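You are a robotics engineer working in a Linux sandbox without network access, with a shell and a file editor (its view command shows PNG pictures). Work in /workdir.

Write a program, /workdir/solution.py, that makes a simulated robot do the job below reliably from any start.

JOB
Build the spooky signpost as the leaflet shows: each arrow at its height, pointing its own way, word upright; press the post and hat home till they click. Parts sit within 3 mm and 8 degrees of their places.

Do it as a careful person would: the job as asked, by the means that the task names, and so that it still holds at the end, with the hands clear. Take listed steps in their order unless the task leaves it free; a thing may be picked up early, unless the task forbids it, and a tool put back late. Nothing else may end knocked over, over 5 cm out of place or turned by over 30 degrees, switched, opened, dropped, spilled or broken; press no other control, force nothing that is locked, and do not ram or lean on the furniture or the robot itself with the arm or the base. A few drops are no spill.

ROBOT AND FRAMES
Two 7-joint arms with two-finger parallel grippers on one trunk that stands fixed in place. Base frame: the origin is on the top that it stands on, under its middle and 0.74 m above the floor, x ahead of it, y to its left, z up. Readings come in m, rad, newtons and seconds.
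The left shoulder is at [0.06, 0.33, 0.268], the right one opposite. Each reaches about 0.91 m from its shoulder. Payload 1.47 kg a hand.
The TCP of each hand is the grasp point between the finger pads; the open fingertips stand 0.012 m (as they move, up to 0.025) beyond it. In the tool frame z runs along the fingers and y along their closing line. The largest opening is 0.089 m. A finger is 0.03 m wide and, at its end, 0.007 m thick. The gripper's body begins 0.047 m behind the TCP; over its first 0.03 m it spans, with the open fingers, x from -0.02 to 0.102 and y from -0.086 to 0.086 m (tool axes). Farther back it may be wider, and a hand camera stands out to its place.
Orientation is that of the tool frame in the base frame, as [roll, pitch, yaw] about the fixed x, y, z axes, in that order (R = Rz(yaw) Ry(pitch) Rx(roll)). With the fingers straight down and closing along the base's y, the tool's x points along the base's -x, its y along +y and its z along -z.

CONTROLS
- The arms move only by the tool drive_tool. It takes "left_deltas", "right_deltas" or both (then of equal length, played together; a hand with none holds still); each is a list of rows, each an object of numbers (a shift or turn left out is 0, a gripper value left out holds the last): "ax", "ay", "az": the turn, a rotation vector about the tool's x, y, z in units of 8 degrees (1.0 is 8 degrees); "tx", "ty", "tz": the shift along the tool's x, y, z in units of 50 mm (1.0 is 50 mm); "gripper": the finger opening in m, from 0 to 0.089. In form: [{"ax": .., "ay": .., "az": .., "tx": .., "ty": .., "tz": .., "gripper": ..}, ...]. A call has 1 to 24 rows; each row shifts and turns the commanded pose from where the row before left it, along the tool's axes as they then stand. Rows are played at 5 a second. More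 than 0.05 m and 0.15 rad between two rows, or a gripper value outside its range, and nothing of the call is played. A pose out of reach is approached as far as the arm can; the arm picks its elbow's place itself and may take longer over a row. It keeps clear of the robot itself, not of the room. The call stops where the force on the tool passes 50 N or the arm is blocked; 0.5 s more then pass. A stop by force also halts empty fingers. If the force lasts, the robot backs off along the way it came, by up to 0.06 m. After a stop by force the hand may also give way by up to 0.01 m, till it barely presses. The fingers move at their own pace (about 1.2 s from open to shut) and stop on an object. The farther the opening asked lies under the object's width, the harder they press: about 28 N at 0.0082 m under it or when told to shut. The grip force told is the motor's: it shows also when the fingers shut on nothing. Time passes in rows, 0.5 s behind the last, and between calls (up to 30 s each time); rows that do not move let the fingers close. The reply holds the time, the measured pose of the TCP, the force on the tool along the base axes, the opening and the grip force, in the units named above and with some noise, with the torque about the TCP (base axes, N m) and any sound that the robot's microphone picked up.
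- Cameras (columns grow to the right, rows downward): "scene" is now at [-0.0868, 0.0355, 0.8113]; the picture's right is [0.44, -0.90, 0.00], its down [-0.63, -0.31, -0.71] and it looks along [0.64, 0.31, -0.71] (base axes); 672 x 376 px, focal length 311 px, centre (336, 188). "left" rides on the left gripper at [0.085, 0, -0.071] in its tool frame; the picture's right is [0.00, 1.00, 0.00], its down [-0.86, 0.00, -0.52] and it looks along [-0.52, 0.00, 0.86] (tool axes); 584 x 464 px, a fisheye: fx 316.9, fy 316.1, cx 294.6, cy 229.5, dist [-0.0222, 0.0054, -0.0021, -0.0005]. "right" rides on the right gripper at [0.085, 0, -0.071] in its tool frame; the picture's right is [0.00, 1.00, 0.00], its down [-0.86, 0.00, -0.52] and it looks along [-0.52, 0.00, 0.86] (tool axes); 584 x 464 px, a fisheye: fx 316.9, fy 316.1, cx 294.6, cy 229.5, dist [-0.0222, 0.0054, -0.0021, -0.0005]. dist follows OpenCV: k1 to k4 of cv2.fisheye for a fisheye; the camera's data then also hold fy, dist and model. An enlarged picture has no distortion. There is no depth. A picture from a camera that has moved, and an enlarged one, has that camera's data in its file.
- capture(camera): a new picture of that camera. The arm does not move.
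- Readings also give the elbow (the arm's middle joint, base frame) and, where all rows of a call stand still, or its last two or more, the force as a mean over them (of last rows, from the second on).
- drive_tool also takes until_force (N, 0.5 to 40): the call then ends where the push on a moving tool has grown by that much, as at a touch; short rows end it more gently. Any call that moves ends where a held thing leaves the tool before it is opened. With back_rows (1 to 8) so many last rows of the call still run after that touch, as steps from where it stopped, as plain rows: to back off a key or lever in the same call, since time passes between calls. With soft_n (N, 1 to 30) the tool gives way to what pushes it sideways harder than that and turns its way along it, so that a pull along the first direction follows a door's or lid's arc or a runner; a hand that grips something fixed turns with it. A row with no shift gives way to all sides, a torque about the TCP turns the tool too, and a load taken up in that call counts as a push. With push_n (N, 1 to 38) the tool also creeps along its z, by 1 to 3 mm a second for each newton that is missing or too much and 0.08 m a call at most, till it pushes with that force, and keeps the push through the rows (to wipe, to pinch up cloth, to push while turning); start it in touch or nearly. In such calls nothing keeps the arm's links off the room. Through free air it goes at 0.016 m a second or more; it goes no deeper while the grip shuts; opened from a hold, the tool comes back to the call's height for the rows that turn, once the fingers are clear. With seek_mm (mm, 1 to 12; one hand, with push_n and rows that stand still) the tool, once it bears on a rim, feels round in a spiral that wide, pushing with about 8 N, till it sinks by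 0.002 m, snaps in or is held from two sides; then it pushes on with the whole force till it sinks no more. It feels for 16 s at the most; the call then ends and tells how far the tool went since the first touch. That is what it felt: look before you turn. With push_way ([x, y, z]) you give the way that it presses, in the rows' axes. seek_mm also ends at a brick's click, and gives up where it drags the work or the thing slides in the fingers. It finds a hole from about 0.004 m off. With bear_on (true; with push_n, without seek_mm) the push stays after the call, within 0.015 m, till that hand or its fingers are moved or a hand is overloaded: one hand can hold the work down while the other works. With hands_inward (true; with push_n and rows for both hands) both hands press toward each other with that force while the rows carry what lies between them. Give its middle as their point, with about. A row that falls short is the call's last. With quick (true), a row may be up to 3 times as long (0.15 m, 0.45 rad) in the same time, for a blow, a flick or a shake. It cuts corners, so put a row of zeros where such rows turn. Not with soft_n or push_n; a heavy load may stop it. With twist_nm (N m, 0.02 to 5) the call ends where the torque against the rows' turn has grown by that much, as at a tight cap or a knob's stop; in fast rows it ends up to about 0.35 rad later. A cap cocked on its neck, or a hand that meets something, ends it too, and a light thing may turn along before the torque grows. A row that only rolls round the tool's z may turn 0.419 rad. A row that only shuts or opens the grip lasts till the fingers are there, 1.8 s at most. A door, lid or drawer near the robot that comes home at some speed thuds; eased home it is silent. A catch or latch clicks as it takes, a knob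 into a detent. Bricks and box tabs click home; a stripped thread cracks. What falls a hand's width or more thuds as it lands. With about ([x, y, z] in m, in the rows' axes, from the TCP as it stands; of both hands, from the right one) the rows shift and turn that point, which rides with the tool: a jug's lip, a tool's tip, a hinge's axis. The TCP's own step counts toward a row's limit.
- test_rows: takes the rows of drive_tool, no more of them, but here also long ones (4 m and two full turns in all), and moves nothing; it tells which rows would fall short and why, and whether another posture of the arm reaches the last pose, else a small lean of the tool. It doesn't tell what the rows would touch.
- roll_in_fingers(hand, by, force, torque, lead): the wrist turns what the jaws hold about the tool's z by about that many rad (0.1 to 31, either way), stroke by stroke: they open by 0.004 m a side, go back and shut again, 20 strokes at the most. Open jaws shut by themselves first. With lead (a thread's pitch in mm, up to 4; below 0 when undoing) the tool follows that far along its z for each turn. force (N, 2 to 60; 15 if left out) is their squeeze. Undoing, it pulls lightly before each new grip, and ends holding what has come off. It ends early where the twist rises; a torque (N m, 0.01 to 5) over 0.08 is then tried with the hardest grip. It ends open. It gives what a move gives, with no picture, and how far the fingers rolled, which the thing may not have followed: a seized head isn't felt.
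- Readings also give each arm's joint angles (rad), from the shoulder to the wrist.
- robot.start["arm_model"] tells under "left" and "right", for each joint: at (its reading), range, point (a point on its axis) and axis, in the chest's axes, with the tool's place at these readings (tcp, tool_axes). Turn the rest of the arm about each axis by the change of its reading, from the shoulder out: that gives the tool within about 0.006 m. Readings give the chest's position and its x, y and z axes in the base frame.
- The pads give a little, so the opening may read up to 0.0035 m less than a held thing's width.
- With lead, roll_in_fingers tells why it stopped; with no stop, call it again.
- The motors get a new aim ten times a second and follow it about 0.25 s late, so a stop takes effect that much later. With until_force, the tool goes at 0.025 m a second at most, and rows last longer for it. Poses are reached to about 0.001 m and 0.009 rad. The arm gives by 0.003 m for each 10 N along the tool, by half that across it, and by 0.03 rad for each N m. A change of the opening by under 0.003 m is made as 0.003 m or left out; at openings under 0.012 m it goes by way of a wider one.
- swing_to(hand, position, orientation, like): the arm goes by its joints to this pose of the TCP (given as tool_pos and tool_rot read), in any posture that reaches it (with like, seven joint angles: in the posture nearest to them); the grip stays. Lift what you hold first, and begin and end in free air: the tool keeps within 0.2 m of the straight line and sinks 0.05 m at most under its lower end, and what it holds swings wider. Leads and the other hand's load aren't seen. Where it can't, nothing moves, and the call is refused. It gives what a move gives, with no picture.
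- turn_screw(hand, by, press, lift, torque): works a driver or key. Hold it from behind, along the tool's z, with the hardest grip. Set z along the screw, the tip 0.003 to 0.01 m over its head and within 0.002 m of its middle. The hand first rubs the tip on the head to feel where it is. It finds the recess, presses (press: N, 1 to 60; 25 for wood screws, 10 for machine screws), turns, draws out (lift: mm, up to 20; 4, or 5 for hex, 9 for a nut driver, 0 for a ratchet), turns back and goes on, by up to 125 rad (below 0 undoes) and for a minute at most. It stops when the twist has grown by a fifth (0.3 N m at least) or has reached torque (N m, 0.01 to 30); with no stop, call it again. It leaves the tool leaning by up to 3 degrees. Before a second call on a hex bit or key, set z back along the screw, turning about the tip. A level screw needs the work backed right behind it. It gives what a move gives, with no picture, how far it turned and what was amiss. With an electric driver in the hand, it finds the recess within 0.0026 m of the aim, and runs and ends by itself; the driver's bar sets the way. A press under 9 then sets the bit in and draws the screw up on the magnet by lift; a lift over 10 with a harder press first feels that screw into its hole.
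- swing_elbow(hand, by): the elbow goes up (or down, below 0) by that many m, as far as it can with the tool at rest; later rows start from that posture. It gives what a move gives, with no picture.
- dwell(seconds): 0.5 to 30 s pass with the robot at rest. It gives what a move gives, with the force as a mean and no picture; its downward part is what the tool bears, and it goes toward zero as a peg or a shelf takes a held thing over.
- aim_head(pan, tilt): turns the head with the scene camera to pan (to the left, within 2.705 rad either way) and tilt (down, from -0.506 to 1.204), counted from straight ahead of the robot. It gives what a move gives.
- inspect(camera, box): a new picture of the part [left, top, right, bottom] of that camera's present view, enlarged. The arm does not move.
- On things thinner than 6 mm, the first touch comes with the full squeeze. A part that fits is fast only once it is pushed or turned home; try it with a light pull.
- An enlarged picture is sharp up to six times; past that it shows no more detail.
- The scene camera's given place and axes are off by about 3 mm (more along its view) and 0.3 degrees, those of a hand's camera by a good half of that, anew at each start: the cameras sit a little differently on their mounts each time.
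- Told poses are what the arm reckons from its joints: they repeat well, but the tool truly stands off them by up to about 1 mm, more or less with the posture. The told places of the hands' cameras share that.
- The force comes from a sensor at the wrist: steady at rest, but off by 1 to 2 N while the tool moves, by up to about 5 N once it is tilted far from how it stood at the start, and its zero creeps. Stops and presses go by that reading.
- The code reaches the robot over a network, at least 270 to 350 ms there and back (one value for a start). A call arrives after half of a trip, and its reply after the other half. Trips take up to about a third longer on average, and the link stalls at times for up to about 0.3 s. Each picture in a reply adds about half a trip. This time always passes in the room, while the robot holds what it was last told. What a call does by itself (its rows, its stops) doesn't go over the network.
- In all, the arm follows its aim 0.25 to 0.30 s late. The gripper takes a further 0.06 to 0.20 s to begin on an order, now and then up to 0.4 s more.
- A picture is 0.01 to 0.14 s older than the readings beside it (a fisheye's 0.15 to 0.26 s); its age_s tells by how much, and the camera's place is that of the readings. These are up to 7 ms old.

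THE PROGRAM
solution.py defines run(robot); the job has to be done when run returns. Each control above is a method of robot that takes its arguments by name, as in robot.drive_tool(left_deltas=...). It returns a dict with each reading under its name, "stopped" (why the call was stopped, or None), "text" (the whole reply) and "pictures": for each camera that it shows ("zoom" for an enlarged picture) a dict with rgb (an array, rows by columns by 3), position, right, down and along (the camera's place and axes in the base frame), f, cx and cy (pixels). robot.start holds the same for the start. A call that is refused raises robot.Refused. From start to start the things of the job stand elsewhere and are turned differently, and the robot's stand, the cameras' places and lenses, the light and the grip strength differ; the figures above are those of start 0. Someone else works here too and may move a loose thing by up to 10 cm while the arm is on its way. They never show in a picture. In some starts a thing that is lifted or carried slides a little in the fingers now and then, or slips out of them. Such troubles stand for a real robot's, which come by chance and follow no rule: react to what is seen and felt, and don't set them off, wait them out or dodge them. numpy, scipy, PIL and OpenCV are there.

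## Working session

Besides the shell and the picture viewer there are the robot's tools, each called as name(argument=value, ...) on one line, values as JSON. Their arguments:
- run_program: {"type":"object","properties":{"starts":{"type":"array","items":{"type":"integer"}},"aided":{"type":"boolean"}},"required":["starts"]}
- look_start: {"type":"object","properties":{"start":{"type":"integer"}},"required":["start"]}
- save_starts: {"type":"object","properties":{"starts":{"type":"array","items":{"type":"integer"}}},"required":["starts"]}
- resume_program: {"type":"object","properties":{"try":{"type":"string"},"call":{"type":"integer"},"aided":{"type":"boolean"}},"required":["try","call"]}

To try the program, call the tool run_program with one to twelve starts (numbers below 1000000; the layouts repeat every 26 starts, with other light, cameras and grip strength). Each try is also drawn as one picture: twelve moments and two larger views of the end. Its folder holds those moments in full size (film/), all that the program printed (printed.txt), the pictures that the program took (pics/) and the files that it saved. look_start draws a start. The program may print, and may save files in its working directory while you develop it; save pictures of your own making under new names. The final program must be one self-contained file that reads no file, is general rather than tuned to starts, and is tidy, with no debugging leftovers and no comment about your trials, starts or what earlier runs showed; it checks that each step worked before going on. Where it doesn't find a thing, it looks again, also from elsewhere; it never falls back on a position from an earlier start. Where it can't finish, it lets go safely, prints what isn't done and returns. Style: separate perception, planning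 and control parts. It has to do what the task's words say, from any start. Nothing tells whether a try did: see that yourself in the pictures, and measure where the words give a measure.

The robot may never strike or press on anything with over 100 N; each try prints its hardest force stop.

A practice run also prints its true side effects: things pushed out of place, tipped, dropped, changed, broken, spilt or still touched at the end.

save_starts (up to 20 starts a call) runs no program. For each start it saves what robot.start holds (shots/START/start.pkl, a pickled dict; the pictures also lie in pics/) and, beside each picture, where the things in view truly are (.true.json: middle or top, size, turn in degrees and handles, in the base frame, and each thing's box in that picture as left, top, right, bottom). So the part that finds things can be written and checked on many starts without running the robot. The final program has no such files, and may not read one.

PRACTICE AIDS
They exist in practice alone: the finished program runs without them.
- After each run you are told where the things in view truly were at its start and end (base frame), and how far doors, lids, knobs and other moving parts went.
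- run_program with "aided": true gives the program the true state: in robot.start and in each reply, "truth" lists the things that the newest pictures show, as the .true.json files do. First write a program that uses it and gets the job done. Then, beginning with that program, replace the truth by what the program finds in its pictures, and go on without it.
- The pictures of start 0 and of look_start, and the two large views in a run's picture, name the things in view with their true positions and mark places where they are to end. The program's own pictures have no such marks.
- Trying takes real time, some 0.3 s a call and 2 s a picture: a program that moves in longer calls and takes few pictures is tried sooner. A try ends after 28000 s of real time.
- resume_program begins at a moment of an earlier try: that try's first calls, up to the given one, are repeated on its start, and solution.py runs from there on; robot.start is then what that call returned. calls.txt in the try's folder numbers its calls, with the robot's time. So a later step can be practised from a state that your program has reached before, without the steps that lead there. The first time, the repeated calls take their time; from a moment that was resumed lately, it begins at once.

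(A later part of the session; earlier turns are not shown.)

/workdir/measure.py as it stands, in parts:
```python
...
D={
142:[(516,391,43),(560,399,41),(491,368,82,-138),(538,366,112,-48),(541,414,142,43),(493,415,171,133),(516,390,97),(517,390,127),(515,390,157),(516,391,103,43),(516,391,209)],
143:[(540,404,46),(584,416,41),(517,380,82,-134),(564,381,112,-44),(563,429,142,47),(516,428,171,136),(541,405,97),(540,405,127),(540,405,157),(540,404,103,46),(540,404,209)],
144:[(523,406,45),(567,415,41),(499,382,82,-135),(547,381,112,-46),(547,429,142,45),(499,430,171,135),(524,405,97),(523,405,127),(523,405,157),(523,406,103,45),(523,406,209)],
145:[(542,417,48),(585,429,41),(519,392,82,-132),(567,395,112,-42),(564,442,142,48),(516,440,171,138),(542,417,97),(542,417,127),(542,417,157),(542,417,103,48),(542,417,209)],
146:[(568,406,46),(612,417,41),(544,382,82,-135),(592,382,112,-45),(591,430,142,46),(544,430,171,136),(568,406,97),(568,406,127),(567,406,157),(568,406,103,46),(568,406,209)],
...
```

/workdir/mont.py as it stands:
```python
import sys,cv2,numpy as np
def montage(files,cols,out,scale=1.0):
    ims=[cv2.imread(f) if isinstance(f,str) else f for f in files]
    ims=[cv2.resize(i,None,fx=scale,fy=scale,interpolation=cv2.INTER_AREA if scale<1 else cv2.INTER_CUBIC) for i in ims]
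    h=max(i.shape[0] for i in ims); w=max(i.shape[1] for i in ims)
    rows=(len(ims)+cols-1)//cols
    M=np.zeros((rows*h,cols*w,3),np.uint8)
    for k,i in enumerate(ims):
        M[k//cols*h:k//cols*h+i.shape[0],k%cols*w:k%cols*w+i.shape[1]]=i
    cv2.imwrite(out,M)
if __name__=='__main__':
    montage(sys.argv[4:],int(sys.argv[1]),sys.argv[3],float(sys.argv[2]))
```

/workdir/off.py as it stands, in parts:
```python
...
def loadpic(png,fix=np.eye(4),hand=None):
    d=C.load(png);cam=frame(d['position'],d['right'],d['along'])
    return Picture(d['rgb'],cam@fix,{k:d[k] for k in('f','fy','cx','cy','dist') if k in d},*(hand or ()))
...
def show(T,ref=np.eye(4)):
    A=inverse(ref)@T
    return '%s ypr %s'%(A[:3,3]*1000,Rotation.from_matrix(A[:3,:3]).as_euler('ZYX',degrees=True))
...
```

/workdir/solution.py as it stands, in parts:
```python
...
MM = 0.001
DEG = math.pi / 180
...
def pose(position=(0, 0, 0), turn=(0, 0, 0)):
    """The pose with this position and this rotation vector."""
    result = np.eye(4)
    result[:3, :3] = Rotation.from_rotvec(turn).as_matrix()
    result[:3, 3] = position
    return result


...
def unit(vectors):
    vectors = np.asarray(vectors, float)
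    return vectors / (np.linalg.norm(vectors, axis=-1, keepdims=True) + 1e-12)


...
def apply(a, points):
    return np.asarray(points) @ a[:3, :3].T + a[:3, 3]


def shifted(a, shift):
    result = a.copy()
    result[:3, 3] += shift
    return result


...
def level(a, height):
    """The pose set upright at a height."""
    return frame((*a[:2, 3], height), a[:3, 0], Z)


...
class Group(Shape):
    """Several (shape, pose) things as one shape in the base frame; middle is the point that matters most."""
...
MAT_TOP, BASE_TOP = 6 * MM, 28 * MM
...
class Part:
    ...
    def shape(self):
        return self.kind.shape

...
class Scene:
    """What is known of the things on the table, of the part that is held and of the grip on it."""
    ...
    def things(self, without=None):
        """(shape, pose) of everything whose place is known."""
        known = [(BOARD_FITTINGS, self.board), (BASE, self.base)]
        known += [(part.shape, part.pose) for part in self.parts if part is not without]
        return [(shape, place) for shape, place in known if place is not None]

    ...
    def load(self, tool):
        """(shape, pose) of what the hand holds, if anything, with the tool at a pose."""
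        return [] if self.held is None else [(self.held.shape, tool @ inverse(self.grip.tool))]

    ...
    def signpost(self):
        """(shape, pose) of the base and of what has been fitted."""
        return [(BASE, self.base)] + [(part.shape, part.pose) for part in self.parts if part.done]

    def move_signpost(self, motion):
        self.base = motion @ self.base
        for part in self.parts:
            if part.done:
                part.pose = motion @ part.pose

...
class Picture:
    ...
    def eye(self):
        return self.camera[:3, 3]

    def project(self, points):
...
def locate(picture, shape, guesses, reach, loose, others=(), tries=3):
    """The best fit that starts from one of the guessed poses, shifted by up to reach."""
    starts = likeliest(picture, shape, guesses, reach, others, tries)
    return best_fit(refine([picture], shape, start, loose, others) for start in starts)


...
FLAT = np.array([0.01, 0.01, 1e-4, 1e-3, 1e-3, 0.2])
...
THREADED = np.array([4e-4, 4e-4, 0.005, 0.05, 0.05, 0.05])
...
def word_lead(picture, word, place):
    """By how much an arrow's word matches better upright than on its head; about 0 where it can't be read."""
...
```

View /workdir/v/a.png

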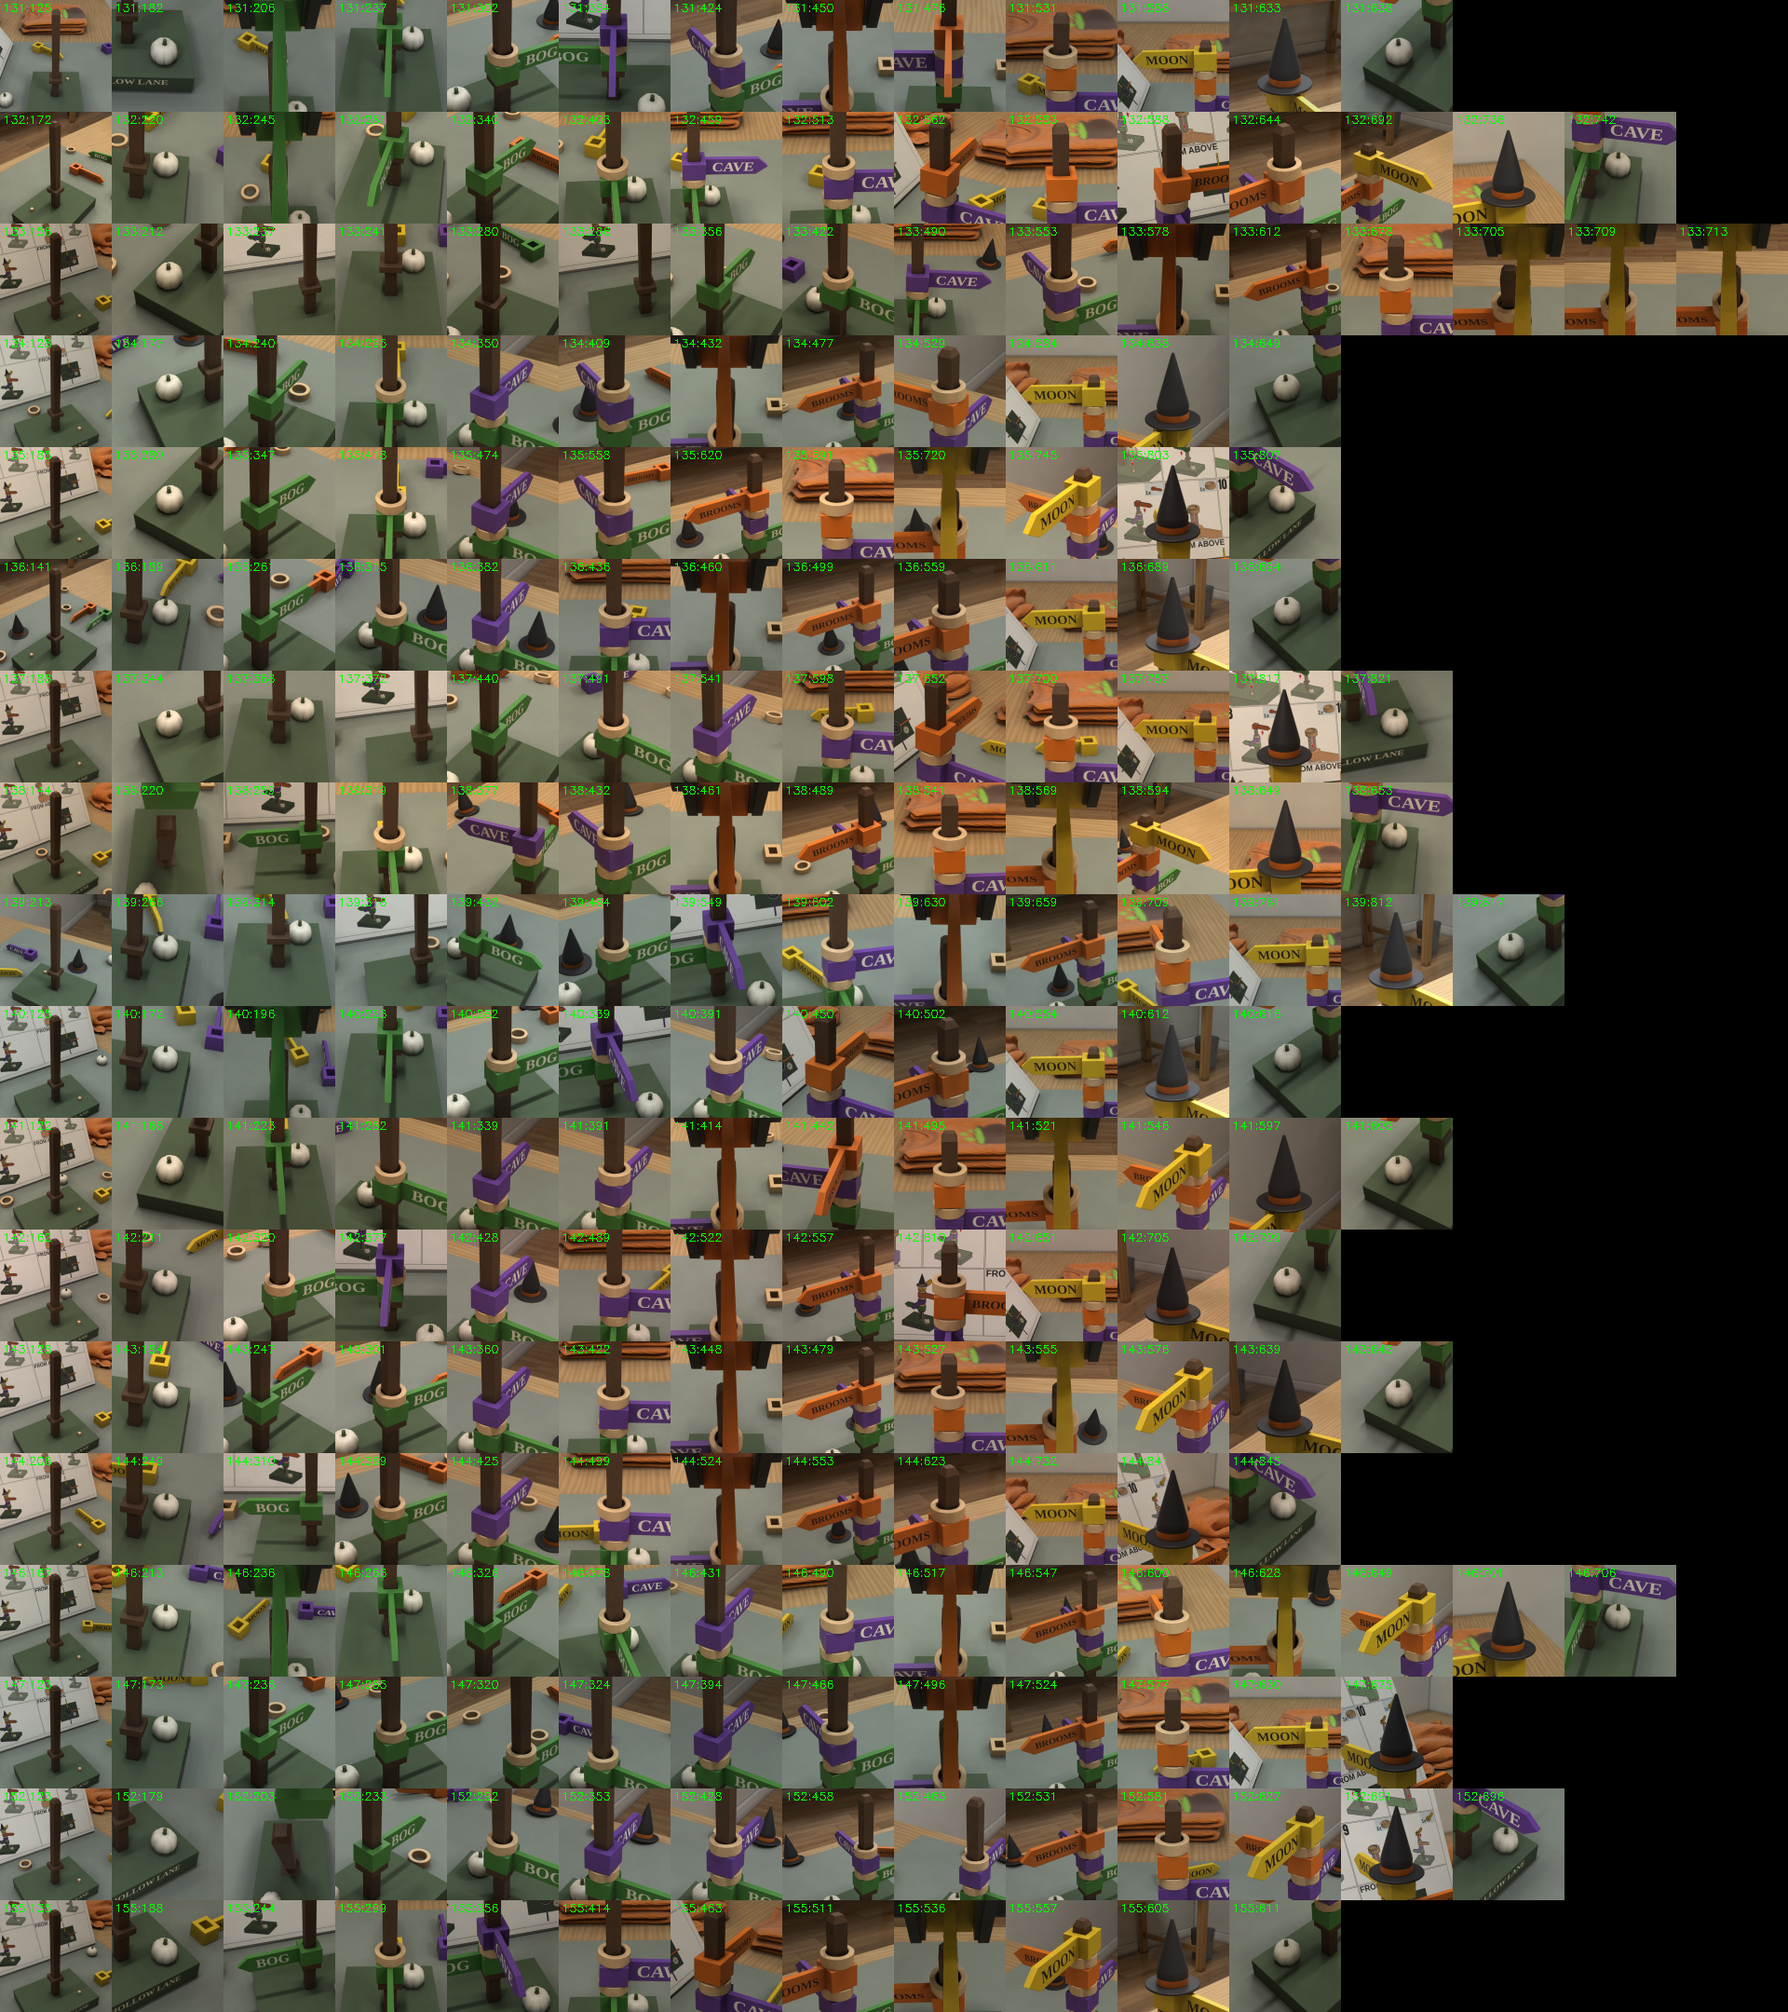

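```bash
cd /workdir && cat off.py; cat build.sh; ls src; sed -n '/^class Scout/,/^class Job/p' solution.py
```

```text
from sol import *
import sol, json, cam as C
from mont import montage
np.set_printoptions(precision=2,suppress=True,linewidth=160)
def loadpic(png,fix=np.eye(4),hand=None):
    d=C.load(png);cam=frame(d['position'],d['right'],d['along'])
    return Picture(d['rgb'],cam@fix,{k:d[k] for k in('f','fy','cx','cy','dist') if k in d},*(hand or ()))
def draw(pic,things,gamma=0.7,others=()):
    im=(255*(pic.rgb[:,:,::-1]/255.)**gamma).astype(np.uint8).copy()
    for sh,pl in things:
        _,px,_=outline(pic,sh,pl,others,most=400)
        for p in px: cv2.circle(im,(int(round(p[0]*16)),int(round(p[1]*16))),12,(0,0,255),-1,cv2.LINE_AA,4)
    return im
def show(T,ref=np.eye(4)):
    A=inverse(ref)@T
    return '%s ypr %s'%(A[:3,3]*1000,Rotation.from_matrix(A[:3,:3]).as_euler('ZYX',degrees=True))
import pickle,glob
def data(n):
    d=pickle.load(open(sorted(glob.glob(f'runs/*_start{n}/data.pkl'))[-1],'rb'))
    for k in('first','fingers'): d[k]=Picture(*d[k])
    for k in('tiles','cal'): d[k]=[Picture(*p) for p in d[k]]
    b=[t for t in d['truth'] if t['name']=='signpost base'][0];d['board']=pose((*b['centre'][:2],0),Z*b['yaw']*DEG)
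    return d
def bgr(p): return np.ascontiguousarray((p.rgb if hasattr(p,'rgb') else p)[:,:,::-1])
def pk(run,n):
    f=glob.glob((f'runs/{run:03d}_*' if isinstance(run,int) else 'runs/%03d_start%d'%run)+f'/pk/{n:03d}.pkl')[0];d=pickle.load(open(f,'rb'))
    p=Picture(np.ascontiguousarray(cv2.imdecode(d['jpg'],1)[:,:,::-1]),d['camera'],d['lens'],d['tool'],d['opening'])
    sc=Scene();sc.board,sc.base=d['board'],d['base']
    for q,(pose_,done) in zip(sc.parts,d['parts']):q.pose,q.done=pose_,done
    if d.get('held') is not None: sc.held,sc.grip=sc.parts[d['held']],Grip(*d['grip'])
    sc.mat_tone=d.get('tone');p.scene,p.grip,p.truth,p.call=sc,d['grip'],d['truth'],d['call'];return p
def sheet(run,ns,cols=4,scale=.7,gamma=.7,out='v/a.png'):
    ims=[]
    for n in ns:
        im=draw(pk(run,n),[],gamma);im=cv2.resize(im,(600,600));cv2.putText(im,'#%d'%n,(5,25),0,.9,(0,0,255),2);ims.append(im)
    montage(ims,cols,out,scale)
#!/bin/bash
cd /workdir; cat src/*.py > sol.py; cp sol.py solution.py
if [ -n "$1" ]; then cat "$@" >> solution.py; fi
10_head.py
20_kit.py
30_camera.py
40_survey.py
50_space.py
60_grips.py
70_control.py
80_job.py
class Scout:
    """Takes the hand's camera to where it sees what is asked for and keeps the scene up to date."""

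    def __init__(self, hand, scene):
        self.hand, self.scene = hand, scene

    def go(self, tool):
        """Takes the hand to a pose through free air, minding the elbow on the way."""
        hand, space = self.hand, Space(self.scene)
        path = space.route(hand.tool, tool, hand.opening)
        while path:
            if space.free_gap(hand.tool, hand.opening) > 15 * MM:
                hand.tuck_elbow()
            count = int(np.clip((hand.wall_gap() - 0.02) / 0.012, 2, 12))
            hand.follow(path[:count])
            path = path[count:]

    def zoom(self, points, border=0.0):
        picture = self.hand.zoom(points, border)
        picture.load = self.scene.load(picture.tool)
        return picture

    def view(self, points, slant, range_, border, without=None, **wishes):
        """An enlarged picture of these points from a good viewpoint."""
        space, middle = Space(self.scene, without), (points.min(0) + points.max(0)) / 2
        self.go(space.viewpoint(middle, slant, range_, self.hand.tool, self.hand.opening, **wishes))
        return self.zoom(points, border)

    def find_kit(self):
        """Finds the mat, what lies on it and how the camera and the fingers sit on the hand."""
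        scene, hand, board = self.scene, self.hand, Fit(None)
        for eye in LOOKOUTS:
            if board.score < 0.72:
                tool = downward((0, 0, 0), 110 * DEG) @ pose(turn=Y * 15 * DEG)
                self.go(raised(hand.tool, 0.33))
                self.go(shifted(tool, eye - apply(tool, CAMERA_AT)))
                board = best_fit([board, find_board(hand.capture())])
        if board.score < SURE:
            raise Hopeless('the kit is not to be seen')
        scene.board = level(board.pose, 0)
        scene.post.pose = scene.board @ HOLDER
        self.search(lambda: scene.base is not None and self.calibrate_camera(), 'the base')
        hand.set_opening(20 * MM)
        hand.correct_fingers(finger_offset(hand.zoom(apply(hand.tool, [(0.016, 0, 0)]), 32 * MM)))
        hand.set_opening(WIDE_OPEN)
        self.survey(OUTLOOKS[0])

    def calibrate_camera(self):
        """Looks at the base from all sides; tells whether the pictures agree."""
        scene, hand = self.scene, self.hand
        pictures = [self.view(apply(scene.base, BASE.cloud), 22 * DEG, 0.2, 8 * MM, heading=heading * DEG)
                    for heading in (-110, -20, 70, 140)]
        error, base = calibrate(pictures, scene.base, scene.others())
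        if base.score < 0.4:
            scene.base = None
            return False
        hand.mount_error = error
        ways = [level(base.pose, MAT_TOP) @ turn for turn in tipped(0, 180, axis=Z)]
        scene.base = max(ways, key=lambda way: agreement(pictures, PEG, way, scene.others()))
        return True

    def search(self, found, name, first=0):
        """Surveys the table from one place after the other till found() holds."""
        for outlook in np.roll(OUTLOOKS, -first, 0):
            try:
                self.survey(outlook)
                if found():
                    return
            except Slipped:
                raise
            except Trouble as trouble:
                print(f'Looking for {name}: {trouble}.')
        raise Hopeless(f'{name} is not to be seen')

    def survey(self, outlook):
        """Looks down on the table round a spot of the mat and notes where the base and the loose parts are."""
        scene, hand, spot = self.scene, self.hand, np.r_[outlook, 0]
        space, heading = Space(scene), math.atan2(-scene.board[1, 1], -scene.board[0, 1])
        self.go(space.viewpoint(apply(scene.board, spot), 8 * DEG, 0.42, hand.tool, hand.opening, heading=heading))
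        corners = np.array([(-0.11, -0.11, 0), (0.11, -0.11, 0), (0.11, 0.11, 0), (-0.11, 0.11, 0)])
        pictures = [hand.capture()] + [self.zoom(apply(scene.board, spot + (u, v, 0) + corners))
                                       for u in (-0.2, 0, 0.2) for v in (0.1, -0.1)]
        survey = Survey(from_above(pictures, scene.board, spot[:2] - (0.33, 0.21), spot[:2] + (0.33, 0.21)), scene)
        survey.note_board()
        survey.note_signpost()
        survey.note_loose_parts()

    def look_closely(self, part):
        """A picture that confirms how a loose part lies; it is searched for if it is not where it was."""
        used = []
        for _ in range(4):
            if part.pose is None:
                self.search(lambda: part.pose is not None, 'it', first=max(0, part.misses - 1))
            points = apply(part.pose, part.shape.cloud)
            picture = self.view(points, 35 * DEG, 0.12 + 0.85 * np.max(part.shape.high - part.shape.low), 12 * MM, part,
                                subject=points[::len(points) // 40], face=part.word and part.pose[:3, 1], used=used)
            used.append(self.hand.tool)
            fit = locate_loose(picture, self.scene, part)
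            if fit.score < 0.62:
                part.pose, part.misses = None, part.misses + 1
                continue
            part.pose = fit.pose
            lead = word_lead(picture, part.word, part.pose) if part.word else 1
            if abs(lead) > 0.08:
                part.pose = part.pose if lead > 0 else flipped(part.pose)
                return picture
        raise Trouble('it is not seen well enough')

    def look_again(self, part, earlier):
        """Refines a part's pose with a new picture."""
        picture = self.zoom(apply(part.pose, part.shape.cloud), 12 * MM)
        part.pose = locate_again(earlier, picture, part.shape, part.pose, self.scene.things(part))
        if part.pose is None:
            raise Trouble('it is no longer where it was')

    def look_at_load(self):
        """Measures how the held part sits in the fingers; gives its pose if it is seen well."""
        hand, scene = self.hand, self.scene
        hand.drive([{}])
        if hand.opening < scene.grip.width - 4 * MM:
            raise Slipped('it is no longer in the fingers')
        shape, expected = scene.load(np.eye(4))[0]
        for border in (10 * MM, 35 * MM):
            picture = hand.zoom(apply(hand.tool @ expected, shape.cloud), border)
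            fit = locate_held(picture, shape, expected, scene.things())
            if fit.score > SURE:
                scene.grip = Grip(inverse(fit.pose), hand.opening)
                return hand.tool @ fit.pose
        return None

    def look_at_mouth(self, part):
        """Corrects the signpost's place by the spot that a held part goes to; tells whether it was seen."""
        scene = self.scene
        mouth = apply(scene.goal(part), Z * part.entry)
        size = 25 * MM if part.on_post else 60 * MM
        picture = self.zoom(mouth + np.array([-Z, Z * 0.2]) * size * part.on_post, size)
        fit = locate(picture, Group(scene.signpost(), mouth), [np.eye(4)], 8 * MM, SHIFTED, scene.others())
        if fit.score < SURE:
            return False
        scene.move_signpost(fit.pose)
        if part.on_post:
            fit = refine([picture], POST, scene.post.pose, SHIFTED * (1, 1, 1, 1, 1, 0.01), scene.things(scene.post),
                         spans=(3.5, 2.2, 1.5, 1.5))
            if fit.score > SURE:
                scene.move_signpost(fit.pose @ inverse(scene.post.pose))
        return True

    def look_at_signpost(self, part, used=()):
        """Corrects the signpost's place from the side; it is searched for if it is not where it was."""
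        scene = self.scene
        for _ in range(3):
            subject = apply(scene.goal(part), part.shape.cloud)
            points = np.concatenate([apply(scene.base, BASE.cloud), [apply(scene.base, Z * (POST_TOP + 0.03))]])
            picture = self.view(points, 55 * DEG, 0.3, 5 * MM, part, subject=subject[::len(subject) // 40], used=used)
            group = Group(scene.signpost(), apply(scene.base, Z * 0.06))
            fit = locate(picture, group, [np.eye(4)], 15 * MM, FLAT, scene.others())
            if fit.score > 0.45:
                scene.move_signpost(level(fit.pose, 0))
                return picture
            used = [*used, self.hand.tool]
            self.survey(OUTLOOKS[0])
        raise Trouble('the signpost is not seen well enough')

    def look_at_seat(self, part):
        """The part's pose if it is seen on its seat or on the way down to it."""
        scene, used = self.scene, []
        for _ in range(2):
            whole = self.look_at_signpost(part, used)
            goal, others = scene.goal(part), scene.things(part)
            close = self.zoom(apply(goal, part.shape.cloud), 12 * MM)
            fit = locate(close, part.shape, [goal @ spin for spin in seen_spins(part.kind)], 0, THREADED, others)
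            if fit.score < 0.6:
                guesses = [shifted(goal, Z * height) for height in np.arange(2 * MM, part.entry + 5 * MM, 2 * MM)]
                fit = best_fit([fit, locate(whole, part.shape, guesses, 2 * MM, THREADED, others)])
            if fit.score > SURE:
                return fit.pose
            used.append(self.hand.tool)
        return None


class Job:
```

```bash
cd /workdir && sed -n '/^def locate(/,/^def finger_offset/p' solution.py | head -150; grep -n "THREADED\|^SURE\|def seen_spins\|def lookouts\|def plan_look" solution.py; cat ed.py
```

```text
def locate(picture, shape, guesses, reach, loose, others=(), tries=3):
    """The best fit that starts from one of the guessed poses, shifted by up to reach."""
    starts = likeliest(picture, shape, guesses, reach, others, tries)
    return best_fit(refine([picture], shape, start, loose, others) for start in starts)


def from_above(pictures, place, low, high, sharpness=1500):
    """Pictures from one viewpoint merged into one that looks straight down on a rectangle in a pose's frame.

    Later pictures cover earlier ones and take over the first one's exposure. Sharpness is in pixels to the metre.
    """
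    last = pictures[-1]
    eye = apply(inverse(place), last.eye)
    lens = {'f': sharpness * eye[2], 'cx': (eye[0] - low[0]) * sharpness, 'cy': (high[1] - eye[1]) * sharpness}
    xs, ys = np.meshgrid(np.arange(low[0], high[0], 1 / sharpness), np.arange(high[1], low[1], -1 / sharpness))
    points = apply(place, np.stack([xs, ys, np.zeros_like(xs)], -1))
    first = merged = sample(pictures[0].rgb, pictures[0].project(points)).astype(np.float32)
    for picture in pictures[1:]:
        pixels = picture.project(points)
        share = np.clip(np.minimum(pixels, np.array(picture.rgb.shape[1::-1]) - pixels).min(-1) / 25 - 0.1, 0, 1)
        if share.max() == 1:
            tile = sample(picture.rgb, pixels).astype(np.float32)
            tile *= np.median((first[share == 1] + 1) / (tile[share == 1] + 1), 0)
            merged = merged + (tile - merged) * share[..., None]
    camera = frame(last.eye, place[:3, 0], -Z)
    return Picture(merged.clip(0, 255).astype(np.uint8), camera, lens, last.tool, last.opening, last.load)


def silhouette(picture, things):
    """A mask of the pixels that these (shape, pose) things cover."""
    mask = np.zeros(picture.rgb.shape[:2], np.uint8)
    for shape, place in things:
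        for quad in picture.project(apply(place, shape.quads)):
            cv2.fillConvexPoly(mask, np.round(quad.clip(-9999, 9999)).astype(np.int32), 1)
    return mask > 0


# Logarithms of red over green and of blue over green, their leeway, and the least and most brightness; the mat is 0.
COLOURS = {'green': (-0.45, -0.55, 0.3, -1.4, 0.6), 'purple': (0.4, 0.7, 0.35, -1.4, 0.6),
           'orange': (0.62, -0.55, 0.29, -1.4, 0.6), 'yellow': (0.22, -1.05, 0.35, -1.4, 0.6),
           'tan': (0.23, -0.2, 0.16, -0.8, 1.0), 'white': (0.09, -0.02, 0.1, 0.15, 1.2),
           'black': (0.06, 0.07, 0.13, -3.0, -0.5), 'brown': (0.34, -0.24, 0.16, -2.2, -0.45),
           'moss': (-0.11, -0.19, 0.1, -1.4, -0.1)}


def tones(picture, blur):
    """The logarithms of red over green and of blue over green, and that of the brightness."""
    tone = np.log(cv2.GaussianBlur(picture.rgb.astype(np.float32), (0, 0), blur) + 4)
    return tone @ np.float32([(1, 0, 1 / 3), (-1, -1, 1 / 3), (0, 1, 1 / 3)])


def hue_match(tone, colour):
    """How like a colour these tones are, counted from the mat's."""
    red, blue, leeway = COLOURS[colour][:3]
    return np.exp(-(((tone[..., 0] - red) ** 2 + (tone[..., 1] - blue) ** 2) / leeway ** 2) ** 2)


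# How far a fitted pose may stray from its guess, along and about the base axes.
SHIFTED = np.array([0.01, 0.01, 1e-5, 1e-4, 1e-4, 0.01])
FLAT = np.array([0.01, 0.01, 1e-4, 1e-3, 1e-3, 0.2])
LYING = np.array([0.01, 0.01, 2e-4, 0.03, 0.03, 0.2])
FREE = np.array([0.01, 0.01, 0.003, 0.2, 0.2, 0.2])
THREADED = np.array([4e-4, 4e-4, 0.005, 0.05, 0.05, 0.05])
SURE, CLEAR = 0.5, 0.8


def plainer(plain, other):
    """The plain fit, unless the other one is clearly better."""
    return other if other.score > plain.score + 0.04 else plain


def locate_lying(picture, scene, shape, guesses, reach, others, enough=CLEAR):
    """The best fit of a part that lies as guessed or, if that does not fit well enough, aslant."""
    starts = likeliest(picture, shape, guesses, reach, others, 4)
    fit = best_fit(refine([picture], shape, start, LYING, others) for start in starts)
    if fit.score > enough:
        return fit
    leanings = [fit.pose] + [leaning for start in (fit.pose, *starts[:2]) for leaning in scene.leanings(shape, start)]
    return plainer(fit, locate(picture, shape, leanings, 7 * MM, FREE, others, tries=5))


def seen_spins(kind):
    """Turns about a part's axis that may change its looks but not its fitting."""
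    return tipped(0, 15, 30, axis=Z) if kind is PUMPKINS else tipped(0)


def stem_mistaken(picture, tone, place):
    """Whether a pumpkin's fit takes its socket for its green stem or the other way round."""
    stem_faces_camera = apply(inverse(place), picture.eye)[2] > PUMPKIN.middle[2]
    spot = [Z * 23.5 * MM * stem_faces_camera]
    green = cv2.GaussianBlur(-tone[..., 0] - tone[..., 1], (0, 0), 1.7)
    end, body = (np.median(sample(green, picture.project(apply(place, points))[None]))
                 for points in (spot, PUMPKIN.cloud))
    return (end - body > 0.22) != stem_faces_camera


def locate_loose(picture, scene, part):
    """The best fit of a loose part near where it was last seen, in whichever way it rests."""
    kind, others, tone = part.kind, scene.things(part), tones(picture, 1) - scene.mat_tone
    hue = hue_match(tone, part.colour)

    def vetted(fit):
        covered = silhouette(picture, [(kind.shape, fit.pose)])
        mistaken = kind is PUMPKINS and stem_mistaken(picture, tone, fit.pose)
        return Fit(fit.pose, fit.score * min(0.5 if mistaken else 1, 4 * hue[covered].sum() / max(covered.sum(), 1)))

    guesses = [part.pose @ spin for spin in seen_spins(kind)]
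    fit = vetted(locate_lying(picture, scene, kind.shape, guesses, 10 * MM, others))
    spot = apply(part.pose, kind.shape.middle)
    for rest in kind.rests:
        if fit.score < 0.93:
            guesses = [scene.resting(kind.shape, pose(turn=Z * turn) @ rest, spot) for turn in kind.headings(rest)]
            fit = plainer(fit, vetted(locate_lying(picture, scene, kind.shape, guesses, 14 * MM, others)))
    return plainer(fit, vetted(refine([picture], kind.shape, fit.pose, FREE, others)))


def locate_again(earlier, picture, shape, place, others):
    """The pose that fits a new picture as well as an earlier one; None if the part is no longer there."""
    alone = locate(picture, shape, [place], 7 * MM, FREE, others)
    if alone.score < SURE:
        return None
    both = plainer(refine([earlier, picture], shape, place, LYING, others),
                   refine([earlier, picture], shape, alone.pose, FREE, others))
    return both.pose if np.linalg.norm(apply(both.pose - alone.pose, shape.middle)) < 3 * MM else alone.pose


def locate_held(picture, shape, expected, others=()):
    """A held part's pose in the tool frame; it may have slid or turned between the pads."""
    back = inverse(picture.tool)
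    view = Picture(picture.rgb, back @ picture.camera, picture.lens, np.eye(4), picture.opening)
    others = [(other, back @ place) for other, place in others]
    firm = refine([view], shape, expected, np.array([0.5 * MM, 0.3 * MM, 0.2 * MM, 0.01, 0.01, 0.01]), others)
    pivot, down = Z * (fingertip(picture.opening) - 8 * MM), back[:3, 2] * (-1, 0, -1)
    if firm.score > 0.7:
        turns, sags = (0, -4, 4, -8, 8), (0,)
    else:
        turns, sags = (np.arange(-44, 45, 2), (0, 6, 13, 20, 28)) if shape.long else (np.arange(-45, 46, 5), (0, 5))
    guesses = [shifted(turned(expected, Y * turn * DEG, pivot), down * sag * MM) for turn in turns for sag in sags]
    loose = np.array([5 * MM, 0.5 * MM, 4 * MM, 0.05, 0.2, 0.03])
    return plainer(firm, locate(view, shape, guesses, 10 * MM, loose, others, tries=4))


def finger_offset(picture):
773:THREADED = np.array([4e-4, 4e-4, 0.005, 0.05, 0.05, 0.05])
774:SURE, CLEAR = 0.5, 0.8
792:def seen_spins(kind):
2029:            fit = locate(close, part.shape, [goal @ spin for spin in seen_spins(part.kind)], 0, THREADED, others)
2032:                fit = best_fit([fit, locate(whole, part.shape, guesses, 2 * MM, THREADED, others)])
def sub(f,a,b):
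    f='src/'+f if f[0].isdigit() else f
    s=open(f).read(); assert s.count(a)==1,(f,a[:60],s.count(a)); open(f,'w').write(s.replace(a,b))
def between(f,a,b,new):
    """replace from the start of a up to (not including) b"""
    f='src/'+f if f[0].isdigit() else f
    s=open(f).read(); assert s.count(a)==1,(f,a[:60],s.count(a)); i=s.index(a); j=s.index(b,i+1) if b else len(s)
    open(f,'w').write(s[:i]+new+s[j:])
```

```bash
cd /workdir && cat > t_endon.py <<'EOF'
from off import *
for d,n,k,b in (('034_start146',266,2,(.568,.406,45.5)),('034_start142',377,4,(.516,.391,43)),('034_start146',326,2,(.568,.406,45.5)),('033_start132',281,2,None)):
    if b is None:
        t=[t for t in json.load(open(glob.glob('shots/*/pics/*.true.json')[0]))] if 0 else None
        continue
    sc=Scene(); sc.base=pose((b[0],b[1],MAT_TOP),Z*b[2]*DEG); sc.board=level(sc.base,0)
    for p in sc.parts[:k]: p.pose,p.done=sc.goal(p),True
    part=sc.parts[k]
    whole,close=(loadpic(f'runs/{d}/pics/{m:03d}_zoom.png') for m in (n-1,n))
    for p in (whole,close):
        p.tool=shifted(p.camera,Z*0.5); p.opening=0.089
    fit=locate(whole,Group(sc.signpost(),apply(sc.base,Z*0.06)),[np.eye(4)],15*MM,FLAT,[])
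    sc.move_signpost(level(fit.pose,0))
    goal=sc.goal(part); others=sc.things(part)
    f=locate(close,part.shape,[goal],0,THREADED,others)
    print(d,n,part.name,'signpost %.2f'%fit.score,'close %.2f'%f.score,show(f.pose,goal))
    g=[shifted(goal,Z*h) for h in np.arange(2*MM,part.entry+5*MM,2*MM)]
    f=locate(whole,part.shape,g,2*MM,THREADED,others); print('    whole %.2f'%f.score,show(f.pose,goal))
EOF
python t_endon.py; sed -n '/def viewpoint/,/^    def [a-z]*(.*route/p' solution.py | head -60
```

```text
034_start146 266 green arrow signpost 0.63 close 0.56 [-0.33  0.13  0.92] ypr [1.35 1.52 0.85]
    whole 0.80 [ 2.5  -0.06  2.82] ypr [ 2.27  0.53 -0.48]
034_start142 377 purple arrow signpost 0.77 close 0.40 [-0.22 -1.13  0.01] ypr [ 1.38  1.63 -1.41]
    whole 0.88 [2.45 0.08 1.11] ypr [-2.7   0.04  0.69]
034_start146 326 green arrow signpost 0.87 close 0.96 [-0.35  0.11  0.15] ypr [0.5  1.5  0.41]
    whole 0.83 [-1.83 -1.73  2.37] ypr [-0.11  0.92  0.85]
    def viewpoint(self, point, slant, range_, near, opening, subject=None, face=None, used=(), heading=None):
        """A tool pose whose camera sees a point from this range and this angle off the vertical.

        It is near the given pose or heading and unlike the used ones. Few of the subject's points are hidden from it,
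        and it does not see a face with the given normal edge on.
        """
        things, best, least = self.scene.things(self.without), None, np.inf
        for turn, off_axis, farther in itertools.product(np.arange(24) * 15 * DEG, (30 * DEG, 12 * DEG), (1, 1.35)):
            tool = downward((0, 0, 0), turn) @ pose(turn=Y * (off_axis - slant))
            sight = np.array([-math.sin(off_axis), 0, math.cos(off_axis)])
            tool = shifted(tool, point - apply(tool, CAMERA_AT + sight * range_ * farther))
            cost = strain(tool) + 3 * (farther - 1) + abs(off_axis - slant)
            if heading is None:
                cost += 0.3 * abs(Posture(tool).roll - Posture(near).roll)
            else:
                cost += 3 * abs(wrap(turn - heading))
            cost += sum(4 * max(0, 1 - abs(wrap(turn - heading_and_lean(other)[0]))) for other in used)
            if face is not None:
                cost += 12 * max(0, 0.35 - abs(tool[:3, :3] @ sight @ face))
            if cost >= least or self.free_gap(tool, opening) < 0.018:
                continue
            cost += squeeze_cost(self.arm_gap(tool), 0, 0.06)
            if subject is not None:
                hidden = [behind_shape(subject, apply(tool, CAMERA_AT), *thing) for thing in things]
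                cost += 5 * np.mean(np.any(hidden, 0))
            if cost < least:
                best, least = tool, cost
        if best is None:
            raise Trouble('there is no room to look')
        return best


HOVER, LIFT = 55 * MM, 10 * MM
SLIDE_COST, LAYOVER_COST = 1 / (25 * MM), 11


@dataclass
class Grip:
    """The tool's pose in a part's frame and the part's width there."""
    tool: np.ndarray
    width: float
    cost: float = 0.0


@dataclass
class Target:
    """Where a part may be let go: poses with their costs, the straight way down to them and the most it may slide."""
    poses: np.ndarray
    costs: np.ndarray
    entry: float
    slide: float = 0.0
    final: bool = False
    tilt_cost: float = 1.0


@dataclass
class Pick:
    """A grip, the tool's pose for it, the opening on the way there and whether it is meant for the part's seat."""
    grip: Grip
    tool: np.ndarray
```

```bash
cd /workdir && sed -n '/^def word_lead/,/^def /p' solution.py; sed -n '/^def flipped/,/^def /p' solution.py; sed -n 1378,1402p solution.py; cat > t_word.py <<'EOF'
from off import *
from t_data import D
n_=lambda p:int(p.split('/')[-1].split('_')[0])
res=[]
for s,(b,*_) in D.items():
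    d=glob.glob(f'runs/03[45]_start{s}')[0]
    z=sorted(glob.glob(d+'/pics/*_zoom.png'),key=n_)
    J={f:json.load(open(f[:-4]+'.json')) for f in z}
    for a,c in zip(z,z[1:]):
        if n_(c)!=n_(a)+1 or J[a]['along'][2]<-0.65 or J[a]['f']>1000: continue
        sc=Scene(); sc.base=pose((b[0]/1e3,b[1]/1e3,MAT_TOP),Z*b[2]*DEG); sc.board=level(sc.base,0)
        close=loadpic(c); close.tool=shifted(close.camera,Z*.5); close.opening=.089
        h,w=close.rgb.shape[:2]
        off=[np.linalg.norm((lambda q:(q.min(0)+q.max(0))/2)(close.project(apply(sc.goal(p),p.shape.cloud)))-(w/2,h/2)) for p in sc.parts]
        k=int(np.argmin(off)); part=sc.parts[k]
        if not part.word or off[k]>40: continue
        for p in sc.parts[:k]: p.pose,p.done=sc.goal(p),True
        goal=sc.goal(part)
        f=locate(close,part.shape,[goal],4*MM,FLAT,sc.things(part))
        side=abs(unit(goal[:3,3]-close.eye)@goal[:3,1])
        res.append((side,s,n_(c),part.word,f.score,word_lead(close,part.word,f.pose)))
for r in sorted(res): print('side %.2f  %d:%d %-7s score %.2f lead %.2f'%r)
EOF
sed -n '/^D={/,/^155/p' measure.py > t_data.py; python t_word.py
```

```text
def word_lead(picture, word, place):
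    """By how much an arrow's word matches better upright than on its head; about 0 where it can't be read."""
    side = np.sign(apply(inverse(place), picture.eye)[1])
    xs, zs = np.meshgrid(42 - side * np.arange(-28, 28, 0.25), np.arange(20, 0, -0.25))
    face = apply(place, np.stack([xs, np.full_like(xs, side * 2.4), zs], -1) * MM)
    seen = cv2.GaussianBlur(np.log(sample(picture.rgb, picture.project(face)) + np.float32(5)).mean(2), (0, 0), 1.5)
    letters = cv2.putText(np.zeros((120, 600), np.uint8), word.text, (10, 95), cv2.FONT_HERSHEY_TRIPLEX, 3, 255, 3)
    left, top, width, height = cv2.boundingRect(letters)
    letters = cv2.resize(letters[top:top + height, left:left + width], (int(4 * word.width), int(4 * word.height)),
                         interpolation=cv2.INTER_AREA)
    letters = cv2.GaussianBlur(np.pad(letters, 4).astype(np.float32), (0, 0), 2) * (-1 if word.dark else 1)
    upright, inverted = (cv2.matchTemplate(seen, way, cv2.TM_CCOEFF_NORMED).max()
                         for way in (letters, cv2.flip(letters, -1)))
    return upright - inverted if max(upright, inverted) > 0.45 else 0.0


def flipped(arrow):
def flipped(arrow):
    """The pose of an arrow turned over, which leaves its outline as it is."""
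    return arrow @ turned(np.eye(4), X * math.pi, ARROW.middle)


def rim_share(picture, board):
    outside = thinned(kind.shape.cloud, 2.5 * MM)
    for pinch, pitch in ((pinch, pitch) for pinch in kind.pinches for pitch in pinch.pitches):
        approach = pose(turn=pinch.axis * pitch * DEG)[:3, :3] @ np.cross(pinch.axis, X)
        touched = np.array(list(itertools.product(np.linspace(-1, 1, 7), repeat=3))) * pinch.half_size
        for side in (1, -1) if kind.symmetry == 1 or pinch.axis is Z else (1,):
            centred = frame(np.array(pinch.middle) * MM, np.cross(side * pinch.axis, approach), approach)
            local = touched @ centred[:3, :3]
            for offset, inset in itertools.product((0, -6, 6, -10, 10, -12, 12), (1, 2.2, 3.4, 5.5, 8.3, 12, 18)):
                to_side, to_tip = 16 - np.abs(local[:, 0] + offset), inset - local[:, 2]
                share = np.mean((to_side > 0.5) & (to_tip > 0.5) & (to_side + to_tip > 3.5))
                if share > 0.4:
                    tool = centred @ pose((-offset * MM, 0, inset * MM - fingertip(pinch.width * MM)))
                    cost = pinch.cost + 2 * (1 - share) + abs(offset) / 30 + 0.5 * max(0, 1 - inset / 12)
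                    if (behind_hand(socket, hand_view(tool, pinch.width * MM)).mean() < 0.5
                            and hand_gap(tool, (pinch.width + 3) * MM, outside) > 0.9 * MM):
                        grips.append(Grip(tool, pinch.width * MM, cost))
    return grips


def seat_target(scene, part):
    poses = np.array([scene.goal(part) @ spin for spin in part.kind.spins])
    slide = 0 if part.clicks else max(0, part.entry - 16 * MM)
    return Target(poses, np.zeros(len(poses)), part.entry, slide, final=True, tilt_cost=3 if part.clicks else 0.7)


side 0.01  149:391 Word(text='CAVE', width=44, height=11.5, dark=False) score 0.80 lead 0.00
side 0.01  146:266 Word(text='BOG', width=36, height=11.5, dark=False) score 0.73 lead 0.00
side 0.02  143:527 Word(text='BROOMS', width=47, height=8, dark=True) score 0.53 lead 0.00
side 0.02  142:377 Word(text='CAVE', width=44, height=11.5, dark=False) score 0.82 lead 0.00
side 0.22  155:356 Word(text='CAVE', width=44, height=11.5, dark=False) score 0.83 lead 0.42
side 0.38  152:353 Word(text='CAVE', width=44, height=11.5, dark=False) score 0.70 lead 0.18
side 0.39  143:360 Word(text='CAVE', width=44, height=11.5, dark=False) score 0.60 lead 0.00
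side 0.39  146:431 Word(text='CAVE', width=44, height=11.5, dark=False) score 0.75 lead 0.24
side 0.40  151:346 Word(text='CAVE', width=44, height=11.5, dark=False) score 0.79 lead 0.25
side 0.40  144:425 Word(text='CAVE', width=44, height=11.5, dark=False) score 0.61 lead 0.25
side 0.40  150:428 Word(text='CAVE', width=44, height=11.5, dark=False) score 0.84 lead 0.31
side 0.41  155:463 Word(text='BROOMS', width=47, height=8, dark=True) score 0.63 lead 0.00
side 0.41  147:324 Word(text='CAVE', width=44, height=11.5, dark=False) score 0.10 lead 0.00
side 0.41  147:394 Word(text='CAVE', width=44, height=11.5, dark=False) score 0.70 lead 0.17
side 0.42  152:627 Word(text='MOON', width=46.5, height=10.5, dark=True) score 0.74 lead 0.27
side 0.42  151:466 Word(text='BROOMS', width=47, height=8, dark=True) score 0.69 lead 0.00
side 0.43  142:428 Word(text='CAVE', width=44, height=11.5, dark=False) score 0.62 lead 0.16
side 0.43  146:649 Word(text='MOON', width=46.5, height=10.5, dark=True) score 0.76 lead 0.19
side 0.43  143:576 Word(text='MOON', width=46.5, height=10.5, dark=True) score 0.58 lead 0.24
side 0.43  155:557 Word(text='MOON', width=46.5, height=10.5, dark=True) score 0.68 lead 0.26
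side 0.49  154:444 Word(text='BROOMS', width=47, height=8, dark=True) score 0.60 lead 0.13
side 0.50  153:308 Word(text='BOG', width=36, height=11.5, dark=False) score 0.66 lead 0.21
side 0.50  145:237 Word(text='BOG', width=36, height=11.5, dark=False) score 0.60 lead 0.22
side 0.52  152:233 Word(text='BOG', width=36, height=11.5, dark=False) score 0.75 lead 0.22
side 0.53  146:326 Word(text='BOG', width=36, height=11.5, dark=False) score 0.76 lead 0.21
side 0.53  143:247 Word(text='BOG', width=36, height=11.5, dark=False) score 0.62 lead 0.21
side 0.53  150:310 Word(text='BOG', width=36, height=11.5, dark=False) score 0.72 lead 0.23
side 0.54  149:273 Word(text='BOG', width=36, height=11.5, dark=False) score 0.66 lead 0.21
side 0.54  147:236 Word(text='BOG', width=36, height=11.5, dark=False) score 0.67 lead 0.22
side 0.55  148:234 Word(text='BOG', width=36, height=11.5, dark=False) score 0.95 lead 0.22
side 0.56  147:320 Word(text='CAVE', width=44, height=11.5, dark=False) score 0.08 lead 0.00
side 0.59  154:229 Word(text='BOG', width=36, height=11.5, dark=False) score 0.68 lead 0.23
side 0.68  153:657 Word(text='MOON', width=46.5, height=10.5, dark=True) score 0.59 lead 0.20
side 0.70  153:556 Word(text='BROOMS', width=47, height=8, dark=True) score 0.64 lead 0.04
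side 0.71  145:468 Word(text='BROOMS', width=47, height=8, dark=True) score 0.66 lead 0.29
side 0.72  152:531 Word(text='BROOMS', width=47, height=8, dark=True) score 0.84 lead 0.28
side 0.72  155:244 Word(text='BOG', width=36, height=11.5, dark=False) score 0.64 lead 0.23
side 0.72  152:458 Word(text='BROOMS', width=47, height=8, dark=True) score 0.20 lead 0.00
side 0.73  146:547 Word(text='BROOMS', width=47, height=8, dark=True) score 0.76 lead 0.23
side 0.73  151:232 Word(text='BOG', width=36, height=11.5, dark=False) score 0.67 lead 0.23
side 0.73  143:479 Word(text='BROOMS', width=47, height=8, dark=True) score 0.66 lead 0.28
side 0.74  150:546 Word(text='BROOMS', width=47, height=8, dark=True) score 0.72 lead 0.15
side 0.74  149:502 Word(text='BROOMS', width=47, height=8, dark=True) score 0.65 lead 0.33
side 0.74  144:553 Word(text='BROOMS', width=47, height=8, dark=True) score 0.60 lead 0.14
side 0.74  147:524 Word(text='BROOMS', width=47, height=8, dark=True) score 0.60 lead 0.31
side 0.75  154:342 Word(text='CAVE', width=44, height=11.5, dark=False) score 0.73 lead 0.37
side 0.75  152:463 Word(text='BROOMS', width=47, height=8, dark=True) score 0.26 lead 0.00
side 0.75  148:462 Word(text='BROOMS', width=47, height=8, dark=True) score 0.69 lead 0.23
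side 0.75  142:557 Word(text='BROOMS', width=47, height=8, dark=True) score 0.62 lead 0.30
side 0.75  144:310 Word(text='BOG', width=36, height=11.5, dark=False) score 0.72 lead 0.23
side 0.80  153:441 Word(text='CAVE', width=44, height=11.5, dark=False) score 0.69 lead 0.40
side 0.80  148:347 Word(text='CAVE', width=44, height=11.5, dark=False) score 0.75 lead 0.40
side 0.80  145:350 Word(text='CAVE', width=44, height=11.5, dark=False) score 0.58 lead 0.30
side 0.89  154:537 Word(text='MOON', width=46.5, height=10.5, dark=True) score 0.68 lead 0.30
side 0.89  144:732 Word(text='MOON', width=46.5, height=10.5, dark=True) score 0.65 lead 0.29
side 0.89  149:614 Word(text='MOON', width=46.5, height=10.5, dark=True) score 0.56 lead 0.25
side 0.89  147:630 Word(text='MOON', width=46.5, height=10.5, dark=True) score 0.58 lead 0.24
side 0.89  142:651 Word(text='MOON', width=46.5, height=10.5, dark=True) score 0.63 lead 0.24
side 0.89  148:576 Word(text='MOON', width=46.5, height=10.5, dark=True) score 0.64 lead 0.29
side 0.89  150:657 Word(text='MOON', width=46.5, height=10.5, dark=True) score 0.80 lead 0.30
side 0.89  151:570 Word(text='MOON', width=46.5, height=10.5, dark=True) score 0.60 lead 0.29
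side 0.90  145:573 Word(text='MOON', width=46.5, height=10.5, dark=True) score 0.46 lead 0.26
```

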